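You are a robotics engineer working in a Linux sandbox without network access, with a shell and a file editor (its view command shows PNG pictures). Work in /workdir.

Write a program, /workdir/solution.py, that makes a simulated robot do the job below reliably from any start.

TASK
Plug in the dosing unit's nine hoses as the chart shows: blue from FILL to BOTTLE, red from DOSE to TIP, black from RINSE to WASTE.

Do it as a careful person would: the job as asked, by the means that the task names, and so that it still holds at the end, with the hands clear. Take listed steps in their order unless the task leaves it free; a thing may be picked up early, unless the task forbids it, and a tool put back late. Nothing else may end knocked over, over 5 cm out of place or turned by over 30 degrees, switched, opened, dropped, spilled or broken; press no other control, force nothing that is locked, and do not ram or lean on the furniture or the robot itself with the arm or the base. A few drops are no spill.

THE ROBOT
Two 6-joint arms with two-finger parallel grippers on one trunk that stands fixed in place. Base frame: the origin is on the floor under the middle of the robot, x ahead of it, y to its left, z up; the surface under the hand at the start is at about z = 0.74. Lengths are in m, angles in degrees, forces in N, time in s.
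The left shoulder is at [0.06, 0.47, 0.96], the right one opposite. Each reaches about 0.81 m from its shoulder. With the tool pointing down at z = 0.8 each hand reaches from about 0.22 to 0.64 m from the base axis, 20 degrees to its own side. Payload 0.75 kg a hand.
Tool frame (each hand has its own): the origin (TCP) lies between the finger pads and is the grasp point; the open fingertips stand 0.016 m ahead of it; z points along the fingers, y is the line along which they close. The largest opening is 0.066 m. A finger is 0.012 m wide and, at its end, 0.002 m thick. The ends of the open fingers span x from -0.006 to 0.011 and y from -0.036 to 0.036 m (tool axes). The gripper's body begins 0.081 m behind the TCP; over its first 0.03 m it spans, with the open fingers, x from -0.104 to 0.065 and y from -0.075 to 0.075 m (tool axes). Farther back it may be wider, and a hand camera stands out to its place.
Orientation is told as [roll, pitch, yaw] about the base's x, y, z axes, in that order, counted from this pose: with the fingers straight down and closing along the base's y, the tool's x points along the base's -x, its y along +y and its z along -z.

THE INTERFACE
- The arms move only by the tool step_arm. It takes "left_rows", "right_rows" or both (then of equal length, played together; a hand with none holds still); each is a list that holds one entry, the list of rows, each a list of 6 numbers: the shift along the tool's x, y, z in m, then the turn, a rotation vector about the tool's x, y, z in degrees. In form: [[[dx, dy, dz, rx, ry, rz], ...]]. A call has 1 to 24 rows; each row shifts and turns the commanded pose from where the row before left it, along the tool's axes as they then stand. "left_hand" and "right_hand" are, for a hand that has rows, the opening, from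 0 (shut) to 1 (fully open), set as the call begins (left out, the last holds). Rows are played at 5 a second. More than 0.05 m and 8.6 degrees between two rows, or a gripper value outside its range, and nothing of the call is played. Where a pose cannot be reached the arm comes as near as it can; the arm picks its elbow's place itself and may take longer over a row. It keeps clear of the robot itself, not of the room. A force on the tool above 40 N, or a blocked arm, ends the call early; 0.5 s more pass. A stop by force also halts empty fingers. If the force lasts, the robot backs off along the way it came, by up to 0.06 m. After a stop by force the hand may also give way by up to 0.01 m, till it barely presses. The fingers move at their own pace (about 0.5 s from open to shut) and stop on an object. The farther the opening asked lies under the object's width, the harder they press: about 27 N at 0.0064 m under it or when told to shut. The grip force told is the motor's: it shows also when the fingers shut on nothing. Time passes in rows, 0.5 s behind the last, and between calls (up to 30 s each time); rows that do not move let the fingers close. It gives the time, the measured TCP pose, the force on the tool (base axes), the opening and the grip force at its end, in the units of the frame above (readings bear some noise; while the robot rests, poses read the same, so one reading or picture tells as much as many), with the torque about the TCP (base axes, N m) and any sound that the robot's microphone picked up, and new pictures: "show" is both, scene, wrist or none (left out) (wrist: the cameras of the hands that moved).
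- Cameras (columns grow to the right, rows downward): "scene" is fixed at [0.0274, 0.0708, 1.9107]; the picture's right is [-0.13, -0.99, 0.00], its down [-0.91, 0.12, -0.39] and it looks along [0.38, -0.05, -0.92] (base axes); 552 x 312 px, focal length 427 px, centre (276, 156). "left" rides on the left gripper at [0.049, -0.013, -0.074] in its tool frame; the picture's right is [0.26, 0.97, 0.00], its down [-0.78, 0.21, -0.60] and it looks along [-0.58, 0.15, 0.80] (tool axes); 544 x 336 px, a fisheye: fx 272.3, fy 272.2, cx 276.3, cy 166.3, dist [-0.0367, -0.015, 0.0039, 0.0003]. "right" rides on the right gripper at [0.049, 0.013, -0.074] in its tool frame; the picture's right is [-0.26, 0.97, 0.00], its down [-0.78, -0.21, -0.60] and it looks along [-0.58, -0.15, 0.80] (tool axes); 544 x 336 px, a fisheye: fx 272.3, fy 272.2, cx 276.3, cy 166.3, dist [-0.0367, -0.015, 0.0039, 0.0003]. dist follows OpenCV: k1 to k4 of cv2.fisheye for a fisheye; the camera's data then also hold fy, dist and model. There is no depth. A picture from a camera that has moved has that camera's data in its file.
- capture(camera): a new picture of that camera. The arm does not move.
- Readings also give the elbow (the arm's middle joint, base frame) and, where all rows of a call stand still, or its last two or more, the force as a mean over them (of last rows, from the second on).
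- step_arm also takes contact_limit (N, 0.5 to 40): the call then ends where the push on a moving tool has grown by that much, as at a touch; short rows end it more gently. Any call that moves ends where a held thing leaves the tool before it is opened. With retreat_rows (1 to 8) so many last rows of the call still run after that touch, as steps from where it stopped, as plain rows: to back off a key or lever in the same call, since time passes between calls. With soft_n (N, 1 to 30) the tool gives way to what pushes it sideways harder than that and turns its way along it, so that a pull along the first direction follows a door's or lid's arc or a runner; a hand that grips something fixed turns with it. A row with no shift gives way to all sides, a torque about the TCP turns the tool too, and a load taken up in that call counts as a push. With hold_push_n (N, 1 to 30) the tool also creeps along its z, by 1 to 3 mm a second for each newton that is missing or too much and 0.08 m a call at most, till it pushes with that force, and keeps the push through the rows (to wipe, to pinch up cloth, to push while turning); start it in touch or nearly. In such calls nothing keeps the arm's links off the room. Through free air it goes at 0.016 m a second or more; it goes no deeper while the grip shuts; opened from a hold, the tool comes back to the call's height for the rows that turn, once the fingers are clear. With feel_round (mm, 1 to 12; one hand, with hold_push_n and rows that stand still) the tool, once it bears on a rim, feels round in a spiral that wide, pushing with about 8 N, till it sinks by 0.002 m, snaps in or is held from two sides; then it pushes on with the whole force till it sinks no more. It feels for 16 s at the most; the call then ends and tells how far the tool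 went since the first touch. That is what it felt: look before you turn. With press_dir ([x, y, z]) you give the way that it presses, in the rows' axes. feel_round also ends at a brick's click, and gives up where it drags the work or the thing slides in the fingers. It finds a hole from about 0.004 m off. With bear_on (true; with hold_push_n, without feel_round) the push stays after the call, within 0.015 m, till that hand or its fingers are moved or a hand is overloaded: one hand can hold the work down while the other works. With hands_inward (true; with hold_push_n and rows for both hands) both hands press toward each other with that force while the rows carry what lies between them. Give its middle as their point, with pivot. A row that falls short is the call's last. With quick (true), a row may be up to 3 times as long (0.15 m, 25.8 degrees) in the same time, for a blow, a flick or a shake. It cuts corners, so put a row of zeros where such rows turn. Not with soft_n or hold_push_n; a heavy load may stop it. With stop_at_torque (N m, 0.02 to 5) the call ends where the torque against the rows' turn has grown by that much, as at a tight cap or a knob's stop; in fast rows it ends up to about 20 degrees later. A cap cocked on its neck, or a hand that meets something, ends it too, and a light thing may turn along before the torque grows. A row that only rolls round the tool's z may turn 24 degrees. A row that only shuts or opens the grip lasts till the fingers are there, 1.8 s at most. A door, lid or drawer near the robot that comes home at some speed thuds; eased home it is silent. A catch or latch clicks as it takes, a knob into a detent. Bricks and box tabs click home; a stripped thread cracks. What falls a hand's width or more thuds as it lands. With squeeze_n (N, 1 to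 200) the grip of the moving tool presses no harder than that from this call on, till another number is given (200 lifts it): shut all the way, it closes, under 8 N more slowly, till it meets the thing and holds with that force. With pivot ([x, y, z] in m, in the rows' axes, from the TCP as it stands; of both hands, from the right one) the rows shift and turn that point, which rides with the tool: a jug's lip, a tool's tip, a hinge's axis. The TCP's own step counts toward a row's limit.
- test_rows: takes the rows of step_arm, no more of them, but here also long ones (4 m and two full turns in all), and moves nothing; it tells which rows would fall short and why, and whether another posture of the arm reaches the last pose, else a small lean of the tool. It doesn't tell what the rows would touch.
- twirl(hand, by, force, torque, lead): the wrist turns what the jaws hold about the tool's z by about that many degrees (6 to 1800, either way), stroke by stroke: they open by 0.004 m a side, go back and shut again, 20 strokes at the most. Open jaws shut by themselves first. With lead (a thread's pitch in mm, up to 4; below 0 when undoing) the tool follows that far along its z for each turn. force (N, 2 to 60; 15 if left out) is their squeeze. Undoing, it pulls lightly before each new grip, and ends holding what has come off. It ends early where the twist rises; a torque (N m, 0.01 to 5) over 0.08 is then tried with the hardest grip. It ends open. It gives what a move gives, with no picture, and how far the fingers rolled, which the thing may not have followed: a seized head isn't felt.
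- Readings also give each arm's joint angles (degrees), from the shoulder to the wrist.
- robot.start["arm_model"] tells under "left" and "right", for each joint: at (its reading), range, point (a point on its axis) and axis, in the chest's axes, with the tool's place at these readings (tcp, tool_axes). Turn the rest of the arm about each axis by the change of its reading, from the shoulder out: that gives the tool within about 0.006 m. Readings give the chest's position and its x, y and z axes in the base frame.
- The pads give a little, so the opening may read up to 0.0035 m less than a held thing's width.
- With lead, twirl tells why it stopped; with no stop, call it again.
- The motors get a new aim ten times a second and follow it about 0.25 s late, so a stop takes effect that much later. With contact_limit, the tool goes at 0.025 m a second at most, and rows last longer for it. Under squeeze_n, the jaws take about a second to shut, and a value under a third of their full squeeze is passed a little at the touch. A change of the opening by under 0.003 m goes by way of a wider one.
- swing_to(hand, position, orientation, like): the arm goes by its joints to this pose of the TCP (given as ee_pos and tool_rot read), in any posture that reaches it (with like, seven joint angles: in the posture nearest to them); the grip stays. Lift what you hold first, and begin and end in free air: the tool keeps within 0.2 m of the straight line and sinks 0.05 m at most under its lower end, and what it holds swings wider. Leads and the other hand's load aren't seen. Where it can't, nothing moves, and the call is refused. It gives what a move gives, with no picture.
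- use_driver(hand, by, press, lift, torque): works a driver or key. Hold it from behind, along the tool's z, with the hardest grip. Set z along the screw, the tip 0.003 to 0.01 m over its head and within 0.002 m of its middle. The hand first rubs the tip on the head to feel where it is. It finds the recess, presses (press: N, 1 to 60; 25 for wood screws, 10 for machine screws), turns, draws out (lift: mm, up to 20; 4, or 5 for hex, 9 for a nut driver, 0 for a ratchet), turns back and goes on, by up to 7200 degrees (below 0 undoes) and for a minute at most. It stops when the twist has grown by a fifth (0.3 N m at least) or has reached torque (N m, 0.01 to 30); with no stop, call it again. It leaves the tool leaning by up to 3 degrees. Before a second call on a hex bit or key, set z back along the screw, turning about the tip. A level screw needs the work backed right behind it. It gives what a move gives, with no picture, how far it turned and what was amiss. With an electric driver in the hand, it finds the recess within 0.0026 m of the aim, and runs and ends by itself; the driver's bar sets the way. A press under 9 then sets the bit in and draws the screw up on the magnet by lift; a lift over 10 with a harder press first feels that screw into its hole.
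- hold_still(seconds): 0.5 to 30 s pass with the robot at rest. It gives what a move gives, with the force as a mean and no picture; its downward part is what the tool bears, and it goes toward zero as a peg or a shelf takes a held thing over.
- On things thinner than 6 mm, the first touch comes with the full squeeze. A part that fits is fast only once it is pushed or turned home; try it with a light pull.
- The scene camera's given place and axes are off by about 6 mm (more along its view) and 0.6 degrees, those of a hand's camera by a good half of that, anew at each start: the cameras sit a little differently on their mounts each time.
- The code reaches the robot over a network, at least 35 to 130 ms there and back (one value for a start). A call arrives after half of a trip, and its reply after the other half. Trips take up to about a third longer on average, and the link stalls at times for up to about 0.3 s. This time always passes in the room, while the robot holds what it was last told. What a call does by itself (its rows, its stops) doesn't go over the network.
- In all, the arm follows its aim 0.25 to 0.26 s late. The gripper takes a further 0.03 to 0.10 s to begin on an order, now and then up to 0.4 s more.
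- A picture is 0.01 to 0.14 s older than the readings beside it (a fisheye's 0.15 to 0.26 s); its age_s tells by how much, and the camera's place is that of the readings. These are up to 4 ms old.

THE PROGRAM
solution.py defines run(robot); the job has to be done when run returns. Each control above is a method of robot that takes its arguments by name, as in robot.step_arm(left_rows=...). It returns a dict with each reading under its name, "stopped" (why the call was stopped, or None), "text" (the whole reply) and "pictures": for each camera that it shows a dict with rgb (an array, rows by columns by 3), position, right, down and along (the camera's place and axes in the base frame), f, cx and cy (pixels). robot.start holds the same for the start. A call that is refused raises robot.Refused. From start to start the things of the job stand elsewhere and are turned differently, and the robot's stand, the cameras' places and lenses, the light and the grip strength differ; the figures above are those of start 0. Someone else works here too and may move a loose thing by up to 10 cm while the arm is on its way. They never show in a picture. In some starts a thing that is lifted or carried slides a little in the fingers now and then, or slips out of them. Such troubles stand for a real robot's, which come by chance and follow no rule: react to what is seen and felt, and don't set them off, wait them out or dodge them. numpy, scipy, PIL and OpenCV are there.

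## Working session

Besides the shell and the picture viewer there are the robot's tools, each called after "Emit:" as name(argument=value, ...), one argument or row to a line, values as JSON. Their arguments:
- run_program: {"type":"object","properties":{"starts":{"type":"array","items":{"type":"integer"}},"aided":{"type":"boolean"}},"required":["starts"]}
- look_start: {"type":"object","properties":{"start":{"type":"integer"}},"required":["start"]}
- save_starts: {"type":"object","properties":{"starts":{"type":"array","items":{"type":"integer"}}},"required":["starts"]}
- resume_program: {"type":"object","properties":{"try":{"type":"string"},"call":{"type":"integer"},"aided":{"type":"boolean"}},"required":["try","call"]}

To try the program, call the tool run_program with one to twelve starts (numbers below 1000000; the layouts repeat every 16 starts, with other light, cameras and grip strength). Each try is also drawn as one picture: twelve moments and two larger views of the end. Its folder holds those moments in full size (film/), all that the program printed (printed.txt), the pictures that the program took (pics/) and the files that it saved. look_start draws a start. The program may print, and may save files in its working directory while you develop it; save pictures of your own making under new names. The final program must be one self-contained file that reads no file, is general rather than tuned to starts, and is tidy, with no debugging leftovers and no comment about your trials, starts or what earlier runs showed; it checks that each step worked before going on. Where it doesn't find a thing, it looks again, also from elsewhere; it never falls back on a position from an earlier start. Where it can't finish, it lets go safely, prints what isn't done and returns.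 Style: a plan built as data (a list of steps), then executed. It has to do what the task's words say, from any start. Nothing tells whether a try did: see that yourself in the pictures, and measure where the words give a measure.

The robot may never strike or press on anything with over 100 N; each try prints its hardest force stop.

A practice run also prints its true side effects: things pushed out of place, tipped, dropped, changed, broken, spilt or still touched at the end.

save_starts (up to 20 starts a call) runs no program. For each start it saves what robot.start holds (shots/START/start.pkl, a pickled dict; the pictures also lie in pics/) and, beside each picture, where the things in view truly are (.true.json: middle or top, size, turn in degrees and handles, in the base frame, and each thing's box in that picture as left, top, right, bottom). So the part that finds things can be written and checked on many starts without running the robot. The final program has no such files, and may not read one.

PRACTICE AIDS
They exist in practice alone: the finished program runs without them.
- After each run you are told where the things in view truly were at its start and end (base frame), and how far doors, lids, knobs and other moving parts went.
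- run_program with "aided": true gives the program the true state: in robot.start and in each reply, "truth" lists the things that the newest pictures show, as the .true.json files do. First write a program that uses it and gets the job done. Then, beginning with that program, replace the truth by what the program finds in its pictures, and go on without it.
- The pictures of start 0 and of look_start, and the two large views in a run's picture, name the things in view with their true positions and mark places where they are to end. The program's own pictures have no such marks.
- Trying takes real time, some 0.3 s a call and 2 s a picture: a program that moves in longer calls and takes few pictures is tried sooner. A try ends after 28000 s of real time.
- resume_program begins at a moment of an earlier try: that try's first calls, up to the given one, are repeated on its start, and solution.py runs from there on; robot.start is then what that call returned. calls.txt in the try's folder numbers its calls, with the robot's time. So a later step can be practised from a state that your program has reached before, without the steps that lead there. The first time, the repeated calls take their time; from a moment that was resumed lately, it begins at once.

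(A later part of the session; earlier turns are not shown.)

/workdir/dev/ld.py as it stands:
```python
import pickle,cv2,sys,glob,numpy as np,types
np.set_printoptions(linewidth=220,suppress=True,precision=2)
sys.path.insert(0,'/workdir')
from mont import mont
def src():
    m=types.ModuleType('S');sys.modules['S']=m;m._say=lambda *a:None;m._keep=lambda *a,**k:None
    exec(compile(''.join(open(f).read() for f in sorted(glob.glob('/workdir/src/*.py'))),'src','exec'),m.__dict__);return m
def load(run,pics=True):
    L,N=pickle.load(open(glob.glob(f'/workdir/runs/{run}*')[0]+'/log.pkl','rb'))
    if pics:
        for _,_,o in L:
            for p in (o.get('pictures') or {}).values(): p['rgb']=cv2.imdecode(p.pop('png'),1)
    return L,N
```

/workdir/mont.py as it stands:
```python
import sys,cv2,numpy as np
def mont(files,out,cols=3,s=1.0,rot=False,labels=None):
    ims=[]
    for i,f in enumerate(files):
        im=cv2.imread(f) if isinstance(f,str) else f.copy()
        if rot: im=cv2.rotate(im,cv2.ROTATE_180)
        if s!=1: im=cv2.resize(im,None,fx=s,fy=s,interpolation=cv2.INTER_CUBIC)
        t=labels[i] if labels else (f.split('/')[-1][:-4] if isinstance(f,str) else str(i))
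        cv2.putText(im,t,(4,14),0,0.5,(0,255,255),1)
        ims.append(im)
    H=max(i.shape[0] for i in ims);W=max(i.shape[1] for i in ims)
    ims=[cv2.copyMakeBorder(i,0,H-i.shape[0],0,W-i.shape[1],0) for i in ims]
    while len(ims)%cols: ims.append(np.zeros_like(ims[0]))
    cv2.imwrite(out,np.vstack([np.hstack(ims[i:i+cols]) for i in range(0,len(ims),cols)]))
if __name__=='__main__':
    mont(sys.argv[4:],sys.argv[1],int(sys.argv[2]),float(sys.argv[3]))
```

Emit:
run_program(
  starts=[119005,200017,200036,200016,200021,200080,200006,200056,200077,200105,200055,200068],
)

```text
start 119005: the program ran to its end; ended at 1052 s after 648 calls; force stops 0; side effects: none; picture: runs/038_start119005/film.png
truly, at the start (base frame, m): blue hose middle [0.353, 0.16, 0.743]; blue hose plug middle [0.234, 0.172, 0.746], turned 160.0 degrees; blue hose plug middle [0.473, 0.148, 0.746], turned -166.0 degrees; blue hose middle [0.482, -0.306, 0.743]; blue hose plug middle [0.367, -0.271, 0.746], turned 149.0 degrees; blue hose plug middle [0.597, -0.342, 0.746], turned -178.0 degrees; blue hose middle [0.411, 0.337, 0.743]; blue hose plug middle [0.294, 0.365, 0.746], turned 152.0 degrees; blue hose plug middle [0.527, 0.308, 0.746], turned -175.0 degrees; red hose middle [0.448, -0.535, 0.743]; red hose plug middle [0.34, -0.482, 0.746], turned 147.0 degrees; red hose middle [0.385, 0.292, 0.743]; red hose plug middle [0.267, 0.317, 0.746], turned 162.0 degrees; red hose plug middle [0.503, 0.268, 0.746], turned 179.0 degrees; red hose middle [0.41, -0.32, 0.743]; red hose plug middle [0.294, -0.289, 0.746], turned 159.0 degrees
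truly, at the end (base frame, m): blue hose middle [0.382, -0.029, 0.794]; blue hose plug middle [0.413, -0.041, 0.776], turned 103.0 degrees; blue hose plug middle [0.468, -0.041, 0.831], turned -84.0 degrees; blue hose middle [0.382, -0.197, 0.8]; blue hose plug middle [0.468, -0.158, 0.831], turned -93.0 degrees; blue hose plug middle [0.413, -0.225, 0.775], turned 35.0 degrees; blue hose middle [0.38, 0.069, 0.793]; blue hose plug middle [0.468, 0.075, 0.831], turned 94.0 degrees; blue hose plug middle [0.413, 0.041, 0.775], turned 3.0 degrees; red hose middle [0.38, -0.204, 0.801]; red hose plug middle [0.413, -0.191, 0.776], turned -132.0 degrees; red hose plug middle [0.468, -0.191, 0.832], turned 84.0 degrees; red hose middle [0.383, 0.071, 0.801]; red hose plug middle [0.468, 0.041, 0.831], turned 93.0 degrees; red hose plug middle [0.413, 0.075, 0.775], turned 35.0 degrees; red hose middle [0.382, -0.104, 0.804]
All nine hoses are plugged in.

start 200017: the program ran to its end; ended at 1068 s after 669 calls; force stops 0; side effects: none; picture: runs/038_start200017/film.png
truly, at the start (base frame, m): blue hose middle [0.352, 0.137, 0.743]; blue hose plug middle [0.233, 0.118, 0.746], turned 174.0 degrees; blue hose plug middle [0.471, 0.155, 0.746], turned -152.0 degrees; blue hose middle [0.495, -0.36, 0.743]; blue hose plug middle [0.378, -0.335, 0.746], turned 153.0 degrees; blue hose plug middle [0.613, -0.386, 0.746], turned -173.0 degrees; blue hose middle [0.49, 0.366, 0.743]; blue hose plug middle [0.371, 0.35, 0.746], turned 173.0 degrees; blue hose plug middle [0.609, 0.382, 0.746], turned -153.0 degrees; red hose middle [0.437, -0.487, 0.743]; red hose plug middle [0.317, -0.489, 0.746], turned 174.0 degrees; red hose plug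 middle [0.557, -0.485, 0.746], turned -168.0 degrees; red hose middle [0.367, 0.28, 0.743]; red hose plug middle [0.247, 0.288, 0.746], turned 170.0 degrees; red hose plug middle [0.487, 0.273, 0.746], turned -173.0 degrees; red hose middle [0.405, -0.303, 0.743]
truly, at the end (base frame, m): blue hose middle [0.38, 0.07, 0.797]; blue hose plug middle [0.468, 0.075, 0.832], turned 90.0 degrees; blue hose plug middle [0.413, 0.041, 0.776], turned 90.0 degrees; blue hose middle [0.386, -0.203, 0.812]; blue hose plug middle [0.413, -0.225, 0.776], turned -44.0 degrees; blue hose plug middle [0.468, -0.157, 0.831], turned 88.0 degrees; blue hose middle [0.383, -0.028, 0.793]; blue hose plug middle [0.413, -0.041, 0.775], turned 103.0 degrees; blue hose plug middle [0.468, -0.041, 0.831], turned -88.0 degrees; red hose middle [0.383, -0.106, 0.803]; red hose plug middle [0.468, -0.075, 0.831], turned -96.0 degrees; red hose plug middle [0.413, -0.109, 0.775], turned 46.0 degrees; red hose middle [0.383, 0.071, 0.802]; red hose plug middle [0.468, 0.041, 0.831], turned 94.0 degrees; red hose plug middle [0.413, 0.075, 0.775], turned 25.0 degrees; red hose middle [0.38, -0.204, 0.799]
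All nine hoses are plugged in.

start 200036: the program ran to its end; ended at 1043 s after 652 calls; force stops 0; side effects: none; picture: runs/038_start200036/film.png
truly, at the start (base frame, m): blue hose middle [0.465, 0.165, 0.743]; blue hose plug middle [0.345, 0.158, 0.746], turned 169.0 degrees; blue hose plug middle [0.585, 0.172, 0.746], turned -157.0 degrees; blue hose middle [0.402, -0.352, 0.743]; blue hose plug middle [0.281, -0.352, 0.746], turned 166.0 degrees; blue hose plug middle [0.522, -0.351, 0.746], turned -161.0 degrees; blue hose middle [0.443, 0.356, 0.743]; blue hose plug middle [0.326, 0.327, 0.746], turned 180.0 degrees; blue hose plug middle [0.559, 0.386, 0.746], turned -147.0 degrees; red hose middle [0.475, -0.486, 0.745]; red hose plug middle [0.359, -0.459, 0.746], turned 179.0 degrees; red hose plug middle [0.584, -0.535, 0.746], turned 149.0 degrees; red hose middle [0.432, 0.259, 0.743]; red hose plug middle [0.313, 0.24, 0.746], turned -177.0 degrees; red hose plug middle [0.55, 0.277, 0.746], turned -160.0 degrees; red hose middle [0.52, -0.33, 0.743]
truly, at the end (base frame, m): blue hose middle [0.381, -0.029, 0.795]; blue hose plug middle [0.413, -0.041, 0.775], turned 102.0 degrees; blue hose plug middle [0.468, -0.041, 0.832], turned -84.0 degrees; blue hose middle [0.381, -0.195, 0.804]; blue hose plug middle [0.468, -0.157, 0.832], turned -91.0 degrees; blue hose plug middle [0.413, -0.225, 0.776], turned -25.0 degrees; blue hose middle [0.38, 0.07, 0.795]; blue hose plug middle [0.468, 0.075, 0.831], turned 93.0 degrees; blue hose plug middle [0.413, 0.041, 0.775], turned 34.0 degrees; red hose middle [0.382, -0.207, 0.804]; red hose plug middle [0.468, -0.191, 0.832], turned -90.0 degrees; red hose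 plug middle [0.413, -0.191, 0.776], turned 36.0 degrees; red hose middle [0.383, 0.072, 0.804]; red hose plug middle [0.413, 0.075, 0.776], turned -112.0 degrees; red hose plug middle [0.468, 0.041, 0.832], turned -89.0 degrees; red hose middle [0.381, -0.104, 0.804]
All nine hoses are plugged in.

start 200016: the program ran to its end; ended at 988 s after 630 calls; force stops 0; side effects: none; picture: runs/038_start200016/film.png
truly, at the start (base frame, m): blue hose middle [0.473, 0.152, 0.743]; blue hose plug middle [0.358, 0.118, 0.746], turned -178.0 degrees; blue hose plug middle [0.589, 0.186, 0.746], turned -144.0 degrees; blue hose middle [0.474, -0.379, 0.743]; blue hose plug middle [0.358, -0.349, 0.746], turned 132.0 degrees; blue hose plug middle [0.589, -0.415, 0.746], turned 164.0 degrees; blue hose middle [0.488, 0.309, 0.744]; blue hose plug middle [0.37, 0.285, 0.746], turned -137.0 degrees; blue hose plug middle [0.607, 0.322, 0.746], turned 175.0 degrees; red hose middle [0.355, -0.51, 0.743]; red hose plug middle [0.236, -0.531, 0.746], turned -177.0 degrees; red hose plug middle [0.473, -0.49, 0.746], turned -159.0 degrees; red hose middle [0.493, 0.313, 0.743]; red hose plug middle [0.396, 0.384, 0.746], turned 147.0 degrees; red hose plug middle [0.588, 0.239, 0.746], turned 163.0 degrees; red hose middle [0.457, -0.31, 0.743]
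truly, at the end (base frame, m): blue hose middle [0.383, -0.028, 0.796]; blue hose plug middle [0.413, -0.041, 0.775], turned -96.0 degrees; blue hose plug middle [0.468, -0.041, 0.832], turned -90.0 degrees; blue hose middle [0.381, -0.196, 0.805]; blue hose plug middle [0.413, -0.225, 0.776], turned 174.0 degrees; blue hose plug middle [0.468, -0.157, 0.832], turned 90.0 degrees; blue hose middle [0.38, 0.07, 0.794]; blue hose plug middle [0.468, 0.075, 0.831], turned 94.0 degrees; blue hose plug middle [0.413, 0.041, 0.776], turned 37.0 degrees; red hose middle [0.381, -0.207, 0.805]; red hose plug middle [0.468, -0.191, 0.832], turned -88.0 degrees; red hose plug middle [0.413, -0.191, 0.776], turned 59.0 degrees; red hose middle [0.383, 0.071, 0.802]; red hose plug middle [0.468, 0.041, 0.832], turned 92.0 degrees; red hose plug middle [0.413, 0.075, 0.775], turned -24.0 degrees; red hose middle [0.381, -0.104, 0.804]
All nine hoses are plugged in.

start 200021: the program ran to its end; ended at 1060 s after 677 calls; force stops 0; side effects: none; picture: runs/038_start200021/film.png
truly, at the start (base frame, m): blue hose middle [0.44, 0.134, 0.743]; blue hose plug middle [0.325, 0.099, 0.746], turned -177.0 degrees; blue hose plug middle [0.555, 0.169, 0.746], turned -144.0 degrees; blue hose middle [0.474, -0.392, 0.743]; blue hose plug middle [0.363, -0.345, 0.746], turned -174.0 degrees; blue hose plug middle [0.582, -0.445, 0.746], turned -136.0 degrees; blue hose middle [0.425, 0.352, 0.743]; blue hose plug middle [0.307, 0.328, 0.746], turned 177.0 degrees; blue hose plug middle [0.543, 0.374, 0.746], turned -150.0 degrees; red hose middle [0.49, -0.545, 0.743]; red hose plug middle [0.376, -0.509, 0.746], turned 156.0 degrees; red hose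 plug middle [0.605, -0.582, 0.746], turned 173.0 degrees; red hose middle [0.479, 0.271, 0.743]; red hose plug middle [0.361, 0.252, 0.746], turned -177.0 degrees; red hose plug middle [0.598, 0.29, 0.746], turned -160.0 degrees; red hose middle [0.446, -0.267, 0.743]
truly, at the end (base frame, m): blue hose middle [0.382, -0.029, 0.795]; blue hose plug middle [0.413, -0.041, 0.776], turned 92.0 degrees; blue hose plug middle [0.468, -0.041, 0.832], turned -86.0 degrees; blue hose middle [0.384, -0.2, 0.808]; blue hose plug middle [0.413, -0.225, 0.776], turned -176.0 degrees; blue hose plug middle [0.468, -0.157, 0.832], turned 90.0 degrees; blue hose middle [0.38, 0.071, 0.797]; blue hose plug middle [0.413, 0.041, 0.776], turned -153.0 degrees; blue hose plug middle [0.468, 0.075, 0.832], turned -89.0 degrees; red hose middle [0.381, -0.202, 0.795]; red hose plug middle [0.413, -0.191, 0.776], turned 88.0 degrees; red hose plug middle [0.468, -0.191, 0.832], turned 89.0 degrees; red hose middle [0.383, 0.071, 0.803]; red hose plug middle [0.468, 0.041, 0.831], turned 94.0 degrees; red hose plug middle [0.413, 0.075, 0.776], turned -58.0 degrees; red hose middle [0.381, -0.103, 0.803]
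All nine hoses are plugged in.

start 200080: the program ran to its end; ended at 1051 s after 653 calls; force stops 0; side effects: none; picture: runs/038_start200080/film.png
truly, at the start (base frame, m): blue hose middle [0.473, 0.152, 0.743]; blue hose plug middle [0.358, 0.118, 0.746], turned -178.0 degrees; blue hose plug middle [0.588, 0.186, 0.746], turned -144.0 degrees; blue hose middle [0.475, -0.378, 0.743]; blue hose plug middle [0.358, -0.349, 0.746], turned 132.0 degrees; blue hose plug middle [0.589, -0.415, 0.746], turned 164.0 degrees; blue hose middle [0.488, 0.309, 0.744]; blue hose plug middle [0.37, 0.285, 0.746], turned -137.0 degrees; blue hose plug middle [0.607, 0.322, 0.746], turned 175.0 degrees; red hose middle [0.355, -0.51, 0.743]; red hose plug middle [0.236, -0.531, 0.746], turned -177.0 degrees; red hose plug middle [0.473, -0.49, 0.746], turned -159.0 degrees; red hose middle [0.493, 0.313, 0.743]; red hose plug middle [0.396, 0.384, 0.746], turned 147.0 degrees; red hose plug middle [0.587, 0.239, 0.746], turned 164.0 degrees; red hose middle [0.457, -0.31, 0.743]
truly, at the end (base frame, m): blue hose middle [0.381, -0.029, 0.796]; blue hose plug middle [0.413, -0.041, 0.775], turned 101.0 degrees; blue hose plug middle [0.468, -0.041, 0.832], turned -85.0 degrees; blue hose middle [0.381, -0.196, 0.804]; blue hose plug middle [0.413, -0.225, 0.776], turned 128.0 degrees; blue hose plug middle [0.468, -0.157, 0.832], turned 89.0 degrees; blue hose middle [0.38, 0.07, 0.794]; blue hose plug middle [0.468, 0.075, 0.831], turned 94.0 degrees; blue hose plug middle [0.413, 0.041, 0.775], turned 51.0 degrees; red hose middle [0.381, -0.207, 0.805]; red hose plug middle [0.468, -0.191, 0.832], turned -94.0 degrees; red hose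 plug middle [0.413, -0.191, 0.776], turned 14.0 degrees; red hose middle [0.384, 0.072, 0.801]; red hose plug middle [0.468, 0.041, 0.831], turned 93.0 degrees; red hose plug middle [0.413, 0.075, 0.776], turned -69.0 degrees; red hose middle [0.381, -0.103, 0.805]
All nine hoses are plugged in.

start 200006: the program ran to its end; ended at 1055 s after 666 calls; force stops 0; side effects: none; picture: runs/038_start200006/film.png
truly, at the start (base frame, m): blue hose middle [0.513, 0.155, 0.743]; blue hose plug middle [0.394, 0.138, 0.746], turned 173.0 degrees; blue hose plug middle [0.632, 0.172, 0.746], turned -153.0 degrees; blue hose middle [0.51, -0.379, 0.743]; blue hose plug middle [0.39, -0.365, 0.746], turned 159.0 degrees; blue hose plug middle [0.629, -0.392, 0.746], turned -167.0 degrees; blue hose middle [0.554, 0.251, 0.745]; blue hose plug middle [0.434, 0.252, 0.746], turned 177.0 degrees; blue hose plug middle [0.674, 0.256, 0.746], turned -151.0 degrees; red hose middle [0.526, -0.535, 0.743]; red hose plug middle [0.406, -0.529, 0.746], turned 171.0 degrees; red hose plug middle [0.646, -0.541, 0.746], turned -172.0 degrees; red hose middle [0.399, 0.283, 0.743]; red hose plug middle [0.284, 0.246, 0.746], turned -122.0 degrees; red hose plug middle [0.514, 0.317, 0.746], turned -102.0 degrees; red hose middle [0.454, -0.253, 0.743]
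truly, at the end (base frame, m): blue hose middle [0.431, -0.029, 0.796]; blue hose plug middle [0.463, -0.041, 0.775], turned -105.0 degrees; blue hose plug middle [0.518, -0.041, 0.831], turned -88.0 degrees; blue hose middle [0.435, -0.2, 0.808]; blue hose plug middle [0.463, -0.225, 0.776], turned 93.0 degrees; blue hose plug middle [0.518, -0.157, 0.832], turned 90.0 degrees; blue hose middle [0.429, 0.07, 0.796]; blue hose plug middle [0.463, 0.041, 0.776], turned -151.0 degrees; blue hose plug middle [0.518, 0.075, 0.831], turned -84.0 degrees; red hose middle [0.431, -0.202, 0.795]; red hose plug middle [0.463, -0.191, 0.776], turned 85.0 degrees; red hose plug middle [0.518, -0.191, 0.832], turned 88.0 degrees; red hose middle [0.432, 0.07, 0.803]; red hose plug middle [0.518, 0.041, 0.832], turned 151.0 degrees; red hose plug middle [0.463, 0.075, 0.776], turned -90.0 degrees; red hose middle [0.431, -0.103, 0.805]
All nine hoses are plugged in.

start 200056: the program ran to its end; ended at 1042 s after 675 calls; force stops 0; side effects: none; picture: runs/038_start200056/film.png
truly, at the start (base frame, m): blue hose middle [0.486, 0.142, 0.743]; blue hose plug middle [0.371, 0.107, 0.746], turned -177.0 degrees; blue hose plug middle [0.601, 0.178, 0.746], turned -144.0 degrees; blue hose middle [0.467, -0.274, 0.743]; blue hose plug middle [0.351, -0.244, 0.746], turned 151.0 degrees; blue hose middle [0.496, 0.334, 0.743]; blue hose plug middle [0.376, 0.344, 0.746], turned 161.0 degrees; blue hose plug middle [0.616, 0.324, 0.746], turned -166.0 degrees; red hose middle [0.49, -0.406, 0.745]; red hose plug middle [0.381, -0.359, 0.747], turned 149.0 degrees; red hose plug middle [0.608, -0.424, 0.746], turned 108.0 degrees; red hose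 middle [0.423, 0.278, 0.743]; red hose plug middle [0.303, 0.275, 0.746], turned 175.0 degrees; red hose plug middle [0.543, 0.281, 0.746], turned -168.0 degrees; red hose middle [0.496, -0.342, 0.743]; red hose plug middle [0.381, -0.305, 0.746], turned 162.0 degrees
truly, at the end (base frame, m): blue hose middle [0.38, 0.071, 0.794]; blue hose plug middle [0.468, 0.075, 0.831], turned 92.0 degrees; blue hose plug middle [0.413, 0.041, 0.775], turned 84.0 degrees; blue hose middle [0.381, -0.197, 0.804]; blue hose plug middle [0.413, -0.225, 0.775], turned -93.0 degrees; blue hose plug middle [0.468, -0.157, 0.832], turned -40.0 degrees; blue hose middle [0.381, -0.029, 0.796]; blue hose plug middle [0.468, -0.041, 0.832], turned 94.0 degrees; blue hose plug middle [0.413, -0.041, 0.776], turned -86.0 degrees; red hose middle [0.381, -0.207, 0.804]; red hose plug middle [0.468, -0.191, 0.832], turned -91.0 degrees; red hose plug middle [0.413, -0.191, 0.776], turned 72.0 degrees; red hose middle [0.383, 0.071, 0.802]; red hose plug middle [0.468, 0.041, 0.832], turned 90.0 degrees; red hose plug middle [0.413, 0.075, 0.776], turned 36.0 degrees; red hose middle [0.381, -0.103, 0.805]
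All nine hoses are plugged in.

start 200077: the program ran to its end; ended at 1033 s after 662 calls; force stops 0; side effects: none; picture: runs/038_start200077/film.png
truly, at the start (base frame, m): blue hose middle [0.353, 0.16, 0.743]; blue hose plug middle [0.234, 0.172, 0.746], turned 160.0 degrees; blue hose plug middle [0.473, 0.148, 0.746], turned -166.0 degrees; blue hose middle [0.482, -0.306, 0.743]; blue hose plug middle [0.367, -0.271, 0.746], turned 149.0 degrees; blue hose plug middle [0.597, -0.342, 0.746], turned -178.0 degrees; blue hose middle [0.411, 0.337, 0.743]; blue hose plug middle [0.294, 0.365, 0.746], turned 152.0 degrees; blue hose plug middle [0.527, 0.308, 0.746], turned -175.0 degrees; red hose middle [0.448, -0.535, 0.743]; red hose plug middle [0.34, -0.482, 0.746], turned 147.0 degrees; red hose plug middle [0.555, -0.589, 0.746], turned 165.0 degrees; red hose middle [0.385, 0.292, 0.743]; red hose plug middle [0.267, 0.317, 0.746], turned 162.0 degrees; red hose plug middle [0.503, 0.268, 0.746], turned 179.0 degrees; red hose middle [0.41, -0.32, 0.743]
truly, at the end (base frame, m): blue hose middle [0.383, -0.028, 0.795]; blue hose plug middle [0.413, -0.041, 0.776], turned 100.0 degrees; blue hose plug middle [0.468, -0.041, 0.832], turned -90.0 degrees; blue hose middle [0.383, -0.199, 0.8]; blue hose plug middle [0.468, -0.158, 0.831], turned -93.0 degrees; blue hose plug middle [0.413, -0.225, 0.775], turned -26.0 degrees; blue hose middle [0.38, 0.069, 0.796]; blue hose plug middle [0.468, 0.075, 0.831], turned 107.0 degrees; blue hose plug middle [0.413, 0.041, 0.775], turned -24.0 degrees; red hose middle [0.381, -0.205, 0.799]; red hose plug middle [0.413, -0.191, 0.775], turned 129.0 degrees; red hose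 plug middle [0.468, -0.192, 0.831], turned 86.0 degrees; red hose middle [0.382, 0.071, 0.802]; red hose plug middle [0.468, 0.041, 0.831], turned 93.0 degrees; red hose plug middle [0.413, 0.075, 0.775], turned -58.0 degrees; red hose middle [0.383, -0.105, 0.801]
All nine hoses are plugged in.

start 200105: the program ran to its end; ended at 1108 s after 673 calls; force stops 0; side effects: none; picture: runs/038_start200105/film.png
truly, at the start (base frame, m): blue hose middle [0.43, 0.101, 0.743]; blue hose plug middle [0.311, 0.081, 0.746], turned 175.0 degrees; blue hose plug middle [0.548, 0.121, 0.746], turned -151.0 degrees; blue hose middle [0.389, -0.411, 0.743]; blue hose plug middle [0.269, -0.417, 0.746], turned 168.0 degrees; blue hose plug middle [0.509, -0.405, 0.746], turned -158.0 degrees; blue hose middle [0.411, 0.28, 0.743]; blue hose plug middle [0.293, 0.307, 0.746], turned 152.0 degrees; blue hose plug middle [0.528, 0.253, 0.746], turned -174.0 degrees; red hose middle [0.406, -0.529, 0.743]; red hose plug middle [0.286, -0.531, 0.746], turned -179.0 degrees; red hose plug middle [0.526, -0.526, 0.746], turned -178.0 degrees; red hose middle [0.511, 0.102, 0.743]; red hose plug middle [0.393, 0.078, 0.746], turned -175.0 degrees; red hose plug middle [0.629, 0.126, 0.746], turned -158.0 degrees; red hose middle [0.406, -0.334, 0.743]
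truly, at the end (base frame, m): blue hose middle [0.38, 0.02, 0.794]; blue hose plug middle [0.468, 0.025, 0.831], turned 92.0 degrees; blue hose plug middle [0.413, -0.009, 0.775], turned 80.0 degrees; blue hose middle [0.386, -0.253, 0.811]; blue hose plug middle [0.413, -0.275, 0.776], turned 89.0 degrees; blue hose plug middle [0.468, -0.207, 0.832], turned 89.0 degrees; blue hose middle [0.381, -0.078, 0.796]; blue hose plug middle [0.468, -0.091, 0.832], turned 90.0 degrees; blue hose plug middle [0.413, -0.091, 0.775], turned 76.0 degrees; red hose middle [0.386, -0.156, 0.801]; red hose plug middle [0.468, -0.125, 0.832], turned -93.0 degrees; red hose plug middle [0.413, -0.159, 0.776], turned 75.0 degrees; red hose middle [0.383, 0.023, 0.803]; red hose plug middle [0.413, 0.025, 0.775], turned 105.0 degrees; red hose plug middle [0.468, -0.009, 0.831], turned -78.0 degrees; red hose middle [0.38, -0.254, 0.799]
All nine hoses are plugged in.

start 200055: the program ran to its end; ended at 1057 s after 640 calls; force stops 0; side effects: none; picture: runs/038_start200055/film.png
truly, at the start (base frame, m): blue hose middle [0.464, 0.227, 0.743]; blue hose plug middle [0.358, 0.169, 0.747], turned -151.0 degrees; blue hose plug middle [0.571, 0.282, 0.746], turned -138.0 degrees; blue hose middle [0.48, -0.303, 0.743]; blue hose plug middle [0.367, -0.262, 0.746], turned 145.0 degrees; blue hose plug middle [0.593, -0.345, 0.746], turned 179.0 degrees; blue hose middle [0.474, 0.335, 0.743]; blue hose plug middle [0.354, 0.327, 0.746], turned 169.0 degrees; blue hose plug middle [0.594, 0.343, 0.746], turned -157.0 degrees; red hose middle [0.491, -0.492, 0.743]; red hose plug middle [0.373, -0.516, 0.746], turned -175.0 degrees; red hose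 plug middle [0.609, -0.468, 0.746], turned -158.0 degrees; red hose middle [0.446, 0.132, 0.743]; red hose plug middle [0.331, 0.096, 0.746], turned -169.0 degrees; red hose plug middle [0.561, 0.168, 0.746], turned -152.0 degrees; red hose middle [0.41, -0.344, 0.743]
truly, at the end (base frame, m): blue hose middle [0.382, -0.029, 0.794]; blue hose plug middle [0.468, -0.041, 0.832], turned 90.0 degrees; blue hose plug middle [0.413, -0.041, 0.775], turned 84.0 degrees; blue hose middle [0.381, -0.196, 0.805]; blue hose plug middle [0.468, -0.157, 0.832], turned -90.0 degrees; blue hose plug middle [0.413, -0.225, 0.776], turned -100.0 degrees; blue hose middle [0.38, 0.072, 0.796]; blue hose plug middle [0.413, 0.041, 0.775], turned -94.0 degrees; blue hose plug middle [0.468, 0.075, 0.831], turned -88.0 degrees; red hose middle [0.381, -0.207, 0.804]; red hose plug middle [0.468, -0.191, 0.831], turned 122.0 degrees; red hose plug middle [0.413, -0.191, 0.775], turned 77.0 degrees; red hose middle [0.384, 0.073, 0.802]; red hose plug middle [0.413, 0.075, 0.775], turned 118.0 degrees; red hose plug middle [0.468, 0.041, 0.831], turned -86.0 degrees; red hose middle [0.38, -0.101, 0.804]
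All nine hoses are plugged in.

start 200068: the program ran to its end; ended at 1035 s after 643 calls; force stops 0; side effects: none; picture: runs/038_start200068/film.png
truly, at the start (base frame, m): blue hose middle [0.465, 0.165, 0.743]; blue hose plug middle [0.345, 0.158, 0.746], turned 169.0 degrees; blue hose plug middle [0.585, 0.172, 0.746], turned -157.0 degrees; blue hose middle [0.402, -0.352, 0.743]; blue hose plug middle [0.281, -0.352, 0.746], turned 166.0 degrees; blue hose plug middle [0.522, -0.351, 0.746], turned -161.0 degrees; blue hose middle [0.443, 0.356, 0.743]; blue hose plug middle [0.326, 0.327, 0.746], turned 180.0 degrees; blue hose plug middle [0.559, 0.386, 0.746], turned -147.0 degrees; red hose middle [0.475, -0.486, 0.745]; red hose plug middle [0.359, -0.459, 0.746], turned 179.0 degrees; red hose middle [0.432, 0.259, 0.743]; red hose plug middle [0.313, 0.24, 0.746], turned -177.0 degrees; red hose plug middle [0.55, 0.277, 0.746], turned -160.0 degrees; red hose middle [0.52, -0.33, 0.743]; red hose plug middle [0.4, -0.328, 0.746], turned 172.0 degrees
truly, at the end (base frame, m): blue hose middle [0.381, -0.029, 0.795]; blue hose plug middle [0.413, -0.041, 0.775], turned 104.0 degrees; blue hose plug middle [0.468, -0.041, 0.831], turned -83.0 degrees; blue hose middle [0.381, -0.195, 0.804]; blue hose plug middle [0.468, -0.157, 0.832], turned -91.0 degrees; blue hose plug middle [0.413, -0.225, 0.776], turned 71.0 degrees; blue hose middle [0.38, 0.07, 0.798]; blue hose plug middle [0.413, 0.041, 0.776], turned -137.0 degrees; blue hose plug middle [0.468, 0.075, 0.832], turned -90.0 degrees; red hose middle [0.381, -0.207, 0.804]; red hose plug middle [0.468, -0.191, 0.832], turned -97.0 degrees; red hose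 plug middle [0.413, -0.191, 0.776], turned 56.0 degrees; red hose middle [0.383, 0.071, 0.801]; red hose plug middle [0.468, 0.041, 0.832], turned 92.0 degrees; red hose plug middle [0.413, 0.075, 0.775], turned 20.0 degrees; red hose middle [0.383, -0.106, 0.802]
All nine hoses are plugged in.
```

```bash
cd /workdir; cat ov.sh t60.py t36.py t63.py; ./ov.sh $(ls runs | grep ^038_); python3 t36.py $(ls runs | grep ^038_); python3 t60.py $(ls runs | grep ^038_)
```

```text
#!/bin/bash
for r in "$@"; do echo "## $r"; grep -E "TROUBLE|GAVE|wall|SLID|search|draw out|pinched|stopped" runs/$r/dbg.txt | uniq | cut -c1-170; grep inspect runs/$r/dbg.txt | awk '{printf "%s:%s%s ", $4,$5,($6=="True"?"":"!")} END {print ""}'; done
"""Montage of the last three pictures that each try took (the closing inspection)."""
import sys,glob,cv2,numpy as np,re
from mont import mont
ims=[];lab=[]
for r in sys.argv[1:]:
    f=sorted(glob.glob(f'runs/{r}/pics/*.png'),key=lambda s:int(re.search(r'/(\d+)_',s.split('pics')[1]).group(1)))[-3:]
    for p in f:
        im=cv2.imread(p)
        ims.append(np.uint8(255*(im[20:260,90:460]/255.)**.8));lab.append(r[4:]+' '+p.split('/')[-1][:-4])
mont(ims,'v/a.png',3,1.25,labels=lab)
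import sys,collections;sys.path.insert(0,'dev')
from ld import *
import os
for d in sorted(glob.glob('runs/01[2-9]*')+glob.glob('runs/0[2-9]*')) if len(sys.argv)<2 else ['runs/'+a for a in sys.argv[1:]]:
    if not os.path.exists(d+'/log.pkl'): continue
    L,N=load(d[5:],False);C=collections.Counter()
    for i,(n,k,o) in enumerate(L):
        if o.get('stopped'): C[o['stopped'].split(': ',1)[-1][:50]]+=1
        for l in o.get('text','').splitlines():
            if l.startswith('heard'): C[l[:40]]+=1
    print(d,dict(C),[l for l in L[-1][2]['text'].splitlines() if 'hardest' in l])
"""When thuds were heard."""
import sys,re;sys.path.insert(0,'dev')
from ld import *
for run in sys.argv[1:]:
    L,N=load(run+'/' if False else run,False) if False else pickle.load(open(f'runs/{run}/log.pkl','rb'))
    dbg=open(f'runs/{run}/dbg.txt').read().split('\n')
    for c,(n,k,o) in enumerate(L):
        if 'thud' in (o.get('text') or ''):
            step=[l for l in dbg if '=====' in l and int(l[1:].split()[0])<c][-1]
            last=[l for l in dbg if l.startswith('[') and int(l[1:].split()[0])<c][-1]
            side=[s for s in ('left','right') if s+'_rows' in k][0]
            print(run,c,step,'|',last[:40],'|',L[c-1][2].get(side+'_ee_pos'),o[side+'_ee_pos'],o[side+'_finger_gap'],[i for i in range(c-12,c+6) if L[i][2].get('pictures')])
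## 038_start119005
[63 151.5] search
[169 314.3] search
[342 587.9] search
[420 702.5]   held [-0.21 -0.15 10.27] off [-1.93 -0.15  2.05 -0.44  2.16 -0.13] scores 0.44 0.49 SLID 11.3
[546 895.0] search
[648 1051.7] wall 1356.81 cpu 51.55
0:0.37 1:0.16 2:0.41 9:0.22 10:0.45 11:0.55 3:0.31 4:0.47 5:0.25 12:0.19 13:0.4 14:0.55 6:0.42 7:0.22 8:0.26 15:0.2 16:0.24 17:0.68 
## 038_start200006
[46 132.8]   held [-0.98  0.24 13.16] off [ 0.27  0.22 -0.48  2.32 -7.42  0.19] scores 0.34 0.44 SLID 11.3
[64 151.6] search
[89 185.5]   held [-0.39  0.22  9.06] off [ 0.25  0.22  1.35  2.08 -4.36  0.07] scores 0.33 0.4 SLID 11.3
[179 319.8] search
[329 558.8]   held [ 2.38 -0.03 10.11] off [-1.19  0.07  1.06  1.76 -3.95  0.19] scores 0.24 0.36 SLID 12.4
[349 582.5] search
[393 652.1]   held [ 1.29 -0.05  9.66] off [-1.72 -0.05  1.82  0.4   2.8   0.05] scores 0.43 0.47 SLID 11.3
[456 751.4]   held [ 0.34  0.55 13.37] off [ 1.37  0.29 -1.5   6.64 -8.01  0.26] scores 0.33 0.45 SLID 12.7
[457 754.0]   held [ 0.07  0.66 14.12] off [ 0.41  0.1  -0.67  6.37 -1.53 -0.17] scores 0.33 0.42 SLID 12.7
[552 888.1] search
[666 1054.5] wall 1354.5 cpu 50.68
0:0.49 1:0.21 2:0.44 9:0.31 10:0.21 11:0.61 3:0.37 4:0.46 5:0.36 12:0.24 13:0.15 14:0.44 6:0.51 7:0.33 8:0.24 15:0.12 16:0.26 17:0.53 
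## 038_start200016
[62 148.3] search
[163 306.5] search
[330 548.2] search
[509 817.5]   held [-0.26  0.06 13.47] off [ 0.02  0.09 -0.77  2.31 -3.43  0.17] scores 0.23 0.33 SLID 11.2
[528 835.8] search
[573 903.1]   held [-0.69 -0.03  9.14] off [-1.13 -0.03  3.11 -1.93  0.12  0.1 ] scores 0.32 0.43 SLID 11.2
[630 987.5] wall 1341.17 cpu 46.14
0:0.18 1:0.12 2:0.44 9:0.22 10:0.48 11:0.52 3:0.1 4:0.52 5:0.15 12:0.28 13:0.39 14:0.57 6:0.52 7:0.25 8:0.31 15:0.3 16:0.35 17:0.61 
## 038_start200017
[64 152.8] search
[163 307.5] search
[335 570.5] search
[479 779.3]   held [-4.83  0.03 12.94] off [ 4.2   0.03  2.37 10.24 -0.71 -0.04] scores 0.06 0.33 SLID 12.9
[669 1068.2] wall 1473.81 cpu 50.86
0:0.35 1:0.39 2:0.45 9:0.16 10:0.42 11:0.55 3:0.29 4:0.43 5:0.1 12:0.18 13:0.42 14:0.55 6:0.4 7:0.11 8:0.2 15:0.21 16:0.36 17:0.56 
## 038_start200021
[59 145.1]   held [-2.32  0.04 11.12] off [ 0.15  0.14  0.34 -0.43 -3.78  0.26] scores 0.4 0.51 SLID 13.0
[91 178.6] search
[136 251.2]   held [-7.48  0.01 13.79] off [ 7.07  0.01  0.58 -5.95 -2.06 -0.11] scores 0.12 0.38 SLID 12.5
[192 337.0] search
[356 589.7] search
[401 663.8]   held [-0.36  0.07 11.1 ] off [-0.67  0.12  0.22 -3.46 -1.01 -0.09] scores 0.34 0.42 SLID 12.0
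[561 884.6] search
[677 1059.9] wall 1360.68 cpu 49.88
0:0.27 1:0.15 2:0.42 9:0.23 10:0.32 11:0.4 3:0.35 4:0.46 5:0.17 12:0.24 13:0.15 14:0.57 6:0.4 7:0.28 8:0.21 15:0.25 16:0.27 17:0.5 
## 038_start200036
[65 153.3] search
[151 292.4]   held [-2.43 -0.12 12.88] off [-0.63 -0.12  0.85 -0.36 -1.65 -0.22] scores 0.29 0.35 SLID 13.0
[174 326.6] search
[345 582.9] search
[546 885.8] search
[652 1043.3] wall 1415.94 cpu 45.67
0:0.37 1:0.12 2:0.43 9:0.27 10:0.38 11:0.53 3:0.23 4:0.47 5:0.04 12:0.23 13:0.31 14:0.58 6:0.4 7:0.24 8:0.16 15:0.29 16:0.33 17:0.62 
## 038_start200055
[61 150.4] search
[144 292.0]   held [-0.79 -0.15 15.86] off [ 0.41 -0.04 -3.39  3.18 -3.55 -0.12] scores 0.1 0.31 SLID 11.6
[164 312.9] search
[284 501.9]   held [ 1.99  0.04 10.23] off [-0.96  0.09  0.78  5.97 -3.22  0.28] scores 0.31 0.41 SLID 12.9
[337 578.5] search
[540 889.9] search
[615 1014.8]   held [0.01 0.21 9.2 ] off [-1.88  0.21  2.69  3.17 -0.51 -0.  ] scores 0.37 0.47 SLID 11.6
[640 1057.0] wall 1363.78 cpu 50.44
0:0.34 1:0.28 2:0.41 9:0.13 10:0.34 11:0.5 3:0.26 4:0.52 5:0.12 12:0.26 13:0.3 14:0.6 6:0.51 7:0.23 8:0.29 15:0.29 16:0.2 17:0.59 
## 038_start200056
[60 145.0] search
[165 305.9] search
[254 426.6]   held [0.15 0.11 8.29] off [-0.25  0.11  2.74  1.35 -0.19 -0.28] scores 0.35 0.44 SLID 11.5
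[352 564.6] search
[558 861.5] search
[587 910.9]   held [-4.14  0.03 10.62] off [-0.93  0.03  2.74  1.97 -2.28  0.11] scores 0.35 0.42 SLID 11.2
[638 978.4] search
[675 1041.6] wall 1316.04 cpu 50.12
0:0.38 1:0.35 2:0.42 9:0.13 10:0.38 11:0.5 3:0.32 4:0.47 5:0.01 12:0.27 13:0.36 14:0.48 6:0.42 7:0.32 8:0.14 15:0.19 16:0.27 17:0.52 
## 038_start200068
[64 151.9] search
[112 230.7]   held [-4.37 -0.15 13.21] off [ 0.36 -0.15  0.18  0.64 -2.54 -0.56] scores 0.37 0.42 SLID 13.1
[149 289.5]   held [-3.09 -0.08 14.52] off [ 0.65 -0.08 -0.73 -0.47 -1.5  -0.33] scores 0.28 0.35 SLID 12.8
[173 325.1] search
[338 576.9] search
[544 885.2] search
[643 1034.8] wall 1358.13 cpu 46.64
0:0.39 1:0.14 2:0.42 9:0.22 10:0.33 11:0.63 3:0.24 4:0.41 5:0.09 12:0.2 13:0.26 14:0.56 6:0.4 7:0.2 8:0.21 15:0.19 16:0.2 17:0.59 
## 038_start200077
[63 150.0] search
[169 307.1] search
[358 586.9] search
[372 617.6]   held [ 2.    0.01 13.72] off [ 0.12 -0.02 -2.39 -1.13 -1.6  -0.17] scores 0.11 0.22 SLID 11.6
[560 882.2] search
[662 1033.0] wall 1347.5 cpu 50.59
0:0.37 1:0.15 2:0.42 9:0.16 10:0.29 11:0.55 3:0.22 4:0.44 5:0.32 12:0.1 13:0.26 14:0.62 6:0.43 7:0.27 8:0.39 15:0.2 16:0.3 17:0.65 
## 038_start200080
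[64 150.7] search
[171 326.3] search
[341 577.7] search
[553 896.1] search
[601 972.8]   held [-0.03  0.02  9.91] off [-1.31  0.06  2.14  2.86  0.83  0.01] scores 0.3 0.4 SLID 11.3
[653 1050.5] wall 1412.23 cpu 48.45
0:0.3 1:0.16 2:0.42 9:0.26 10:0.3 11:0.55 3:0.28 4:0.44 5:0.03 12:0.26 13:0.3 14:0.57 6:0.45 7:0.22 8:0.25 15:0.23 16:0.19 17:0.62 
## 038_start200105
[74 163.8] search
[162 329.0]   held [1.34 0.03 8.81] off [-1.47 -0.01  2.37  0.96 -0.96 -0.1 ] scores 0.16 0.3 SLID 11.2
[182 348.9] search
[330 575.1]   held [-6.22 -0.02 12.5 ] off [ 5.86 -0.02 -0.04 -1.63 -7.38 -0.37] scores 0.22 0.38 SLID 12.8
[357 614.9] search
[452 753.3] search
[453 758.5] search
[673 1107.9] wall 1439.72 cpu 55.6
0:0.42 1:0.22 2:0.42 9:0.12 10:0.2 11:0.55 3:0.04 4:0.4 5:0.21 12:0.19 13:0.07 14:0.5 6:0.42 7:0.31 8:0.22 15:0.23 16:0.15 17:0.54 
runs/038_start119005 {'heard: snap': 18} []
runs/038_start200006 {'heard: snap': 18} []
runs/038_start200016 {'heard: snap': 18} []
runs/038_start200017 {'heard: snap': 18} []
runs/038_start200021 {'heard: snap': 18} []
runs/038_start200036 {'heard: snap': 18} []
runs/038_start200055 {'heard: snap': 18} []
runs/038_start200056 {'heard: snap': 18} []
runs/038_start200068 {'heard: snap': 18} []
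runs/038_start200077 {'heard: snap': 18} []
runs/038_start200080 {'heard: snap': 18} []
runs/038_start200105 {'heard: snap': 18} []
```

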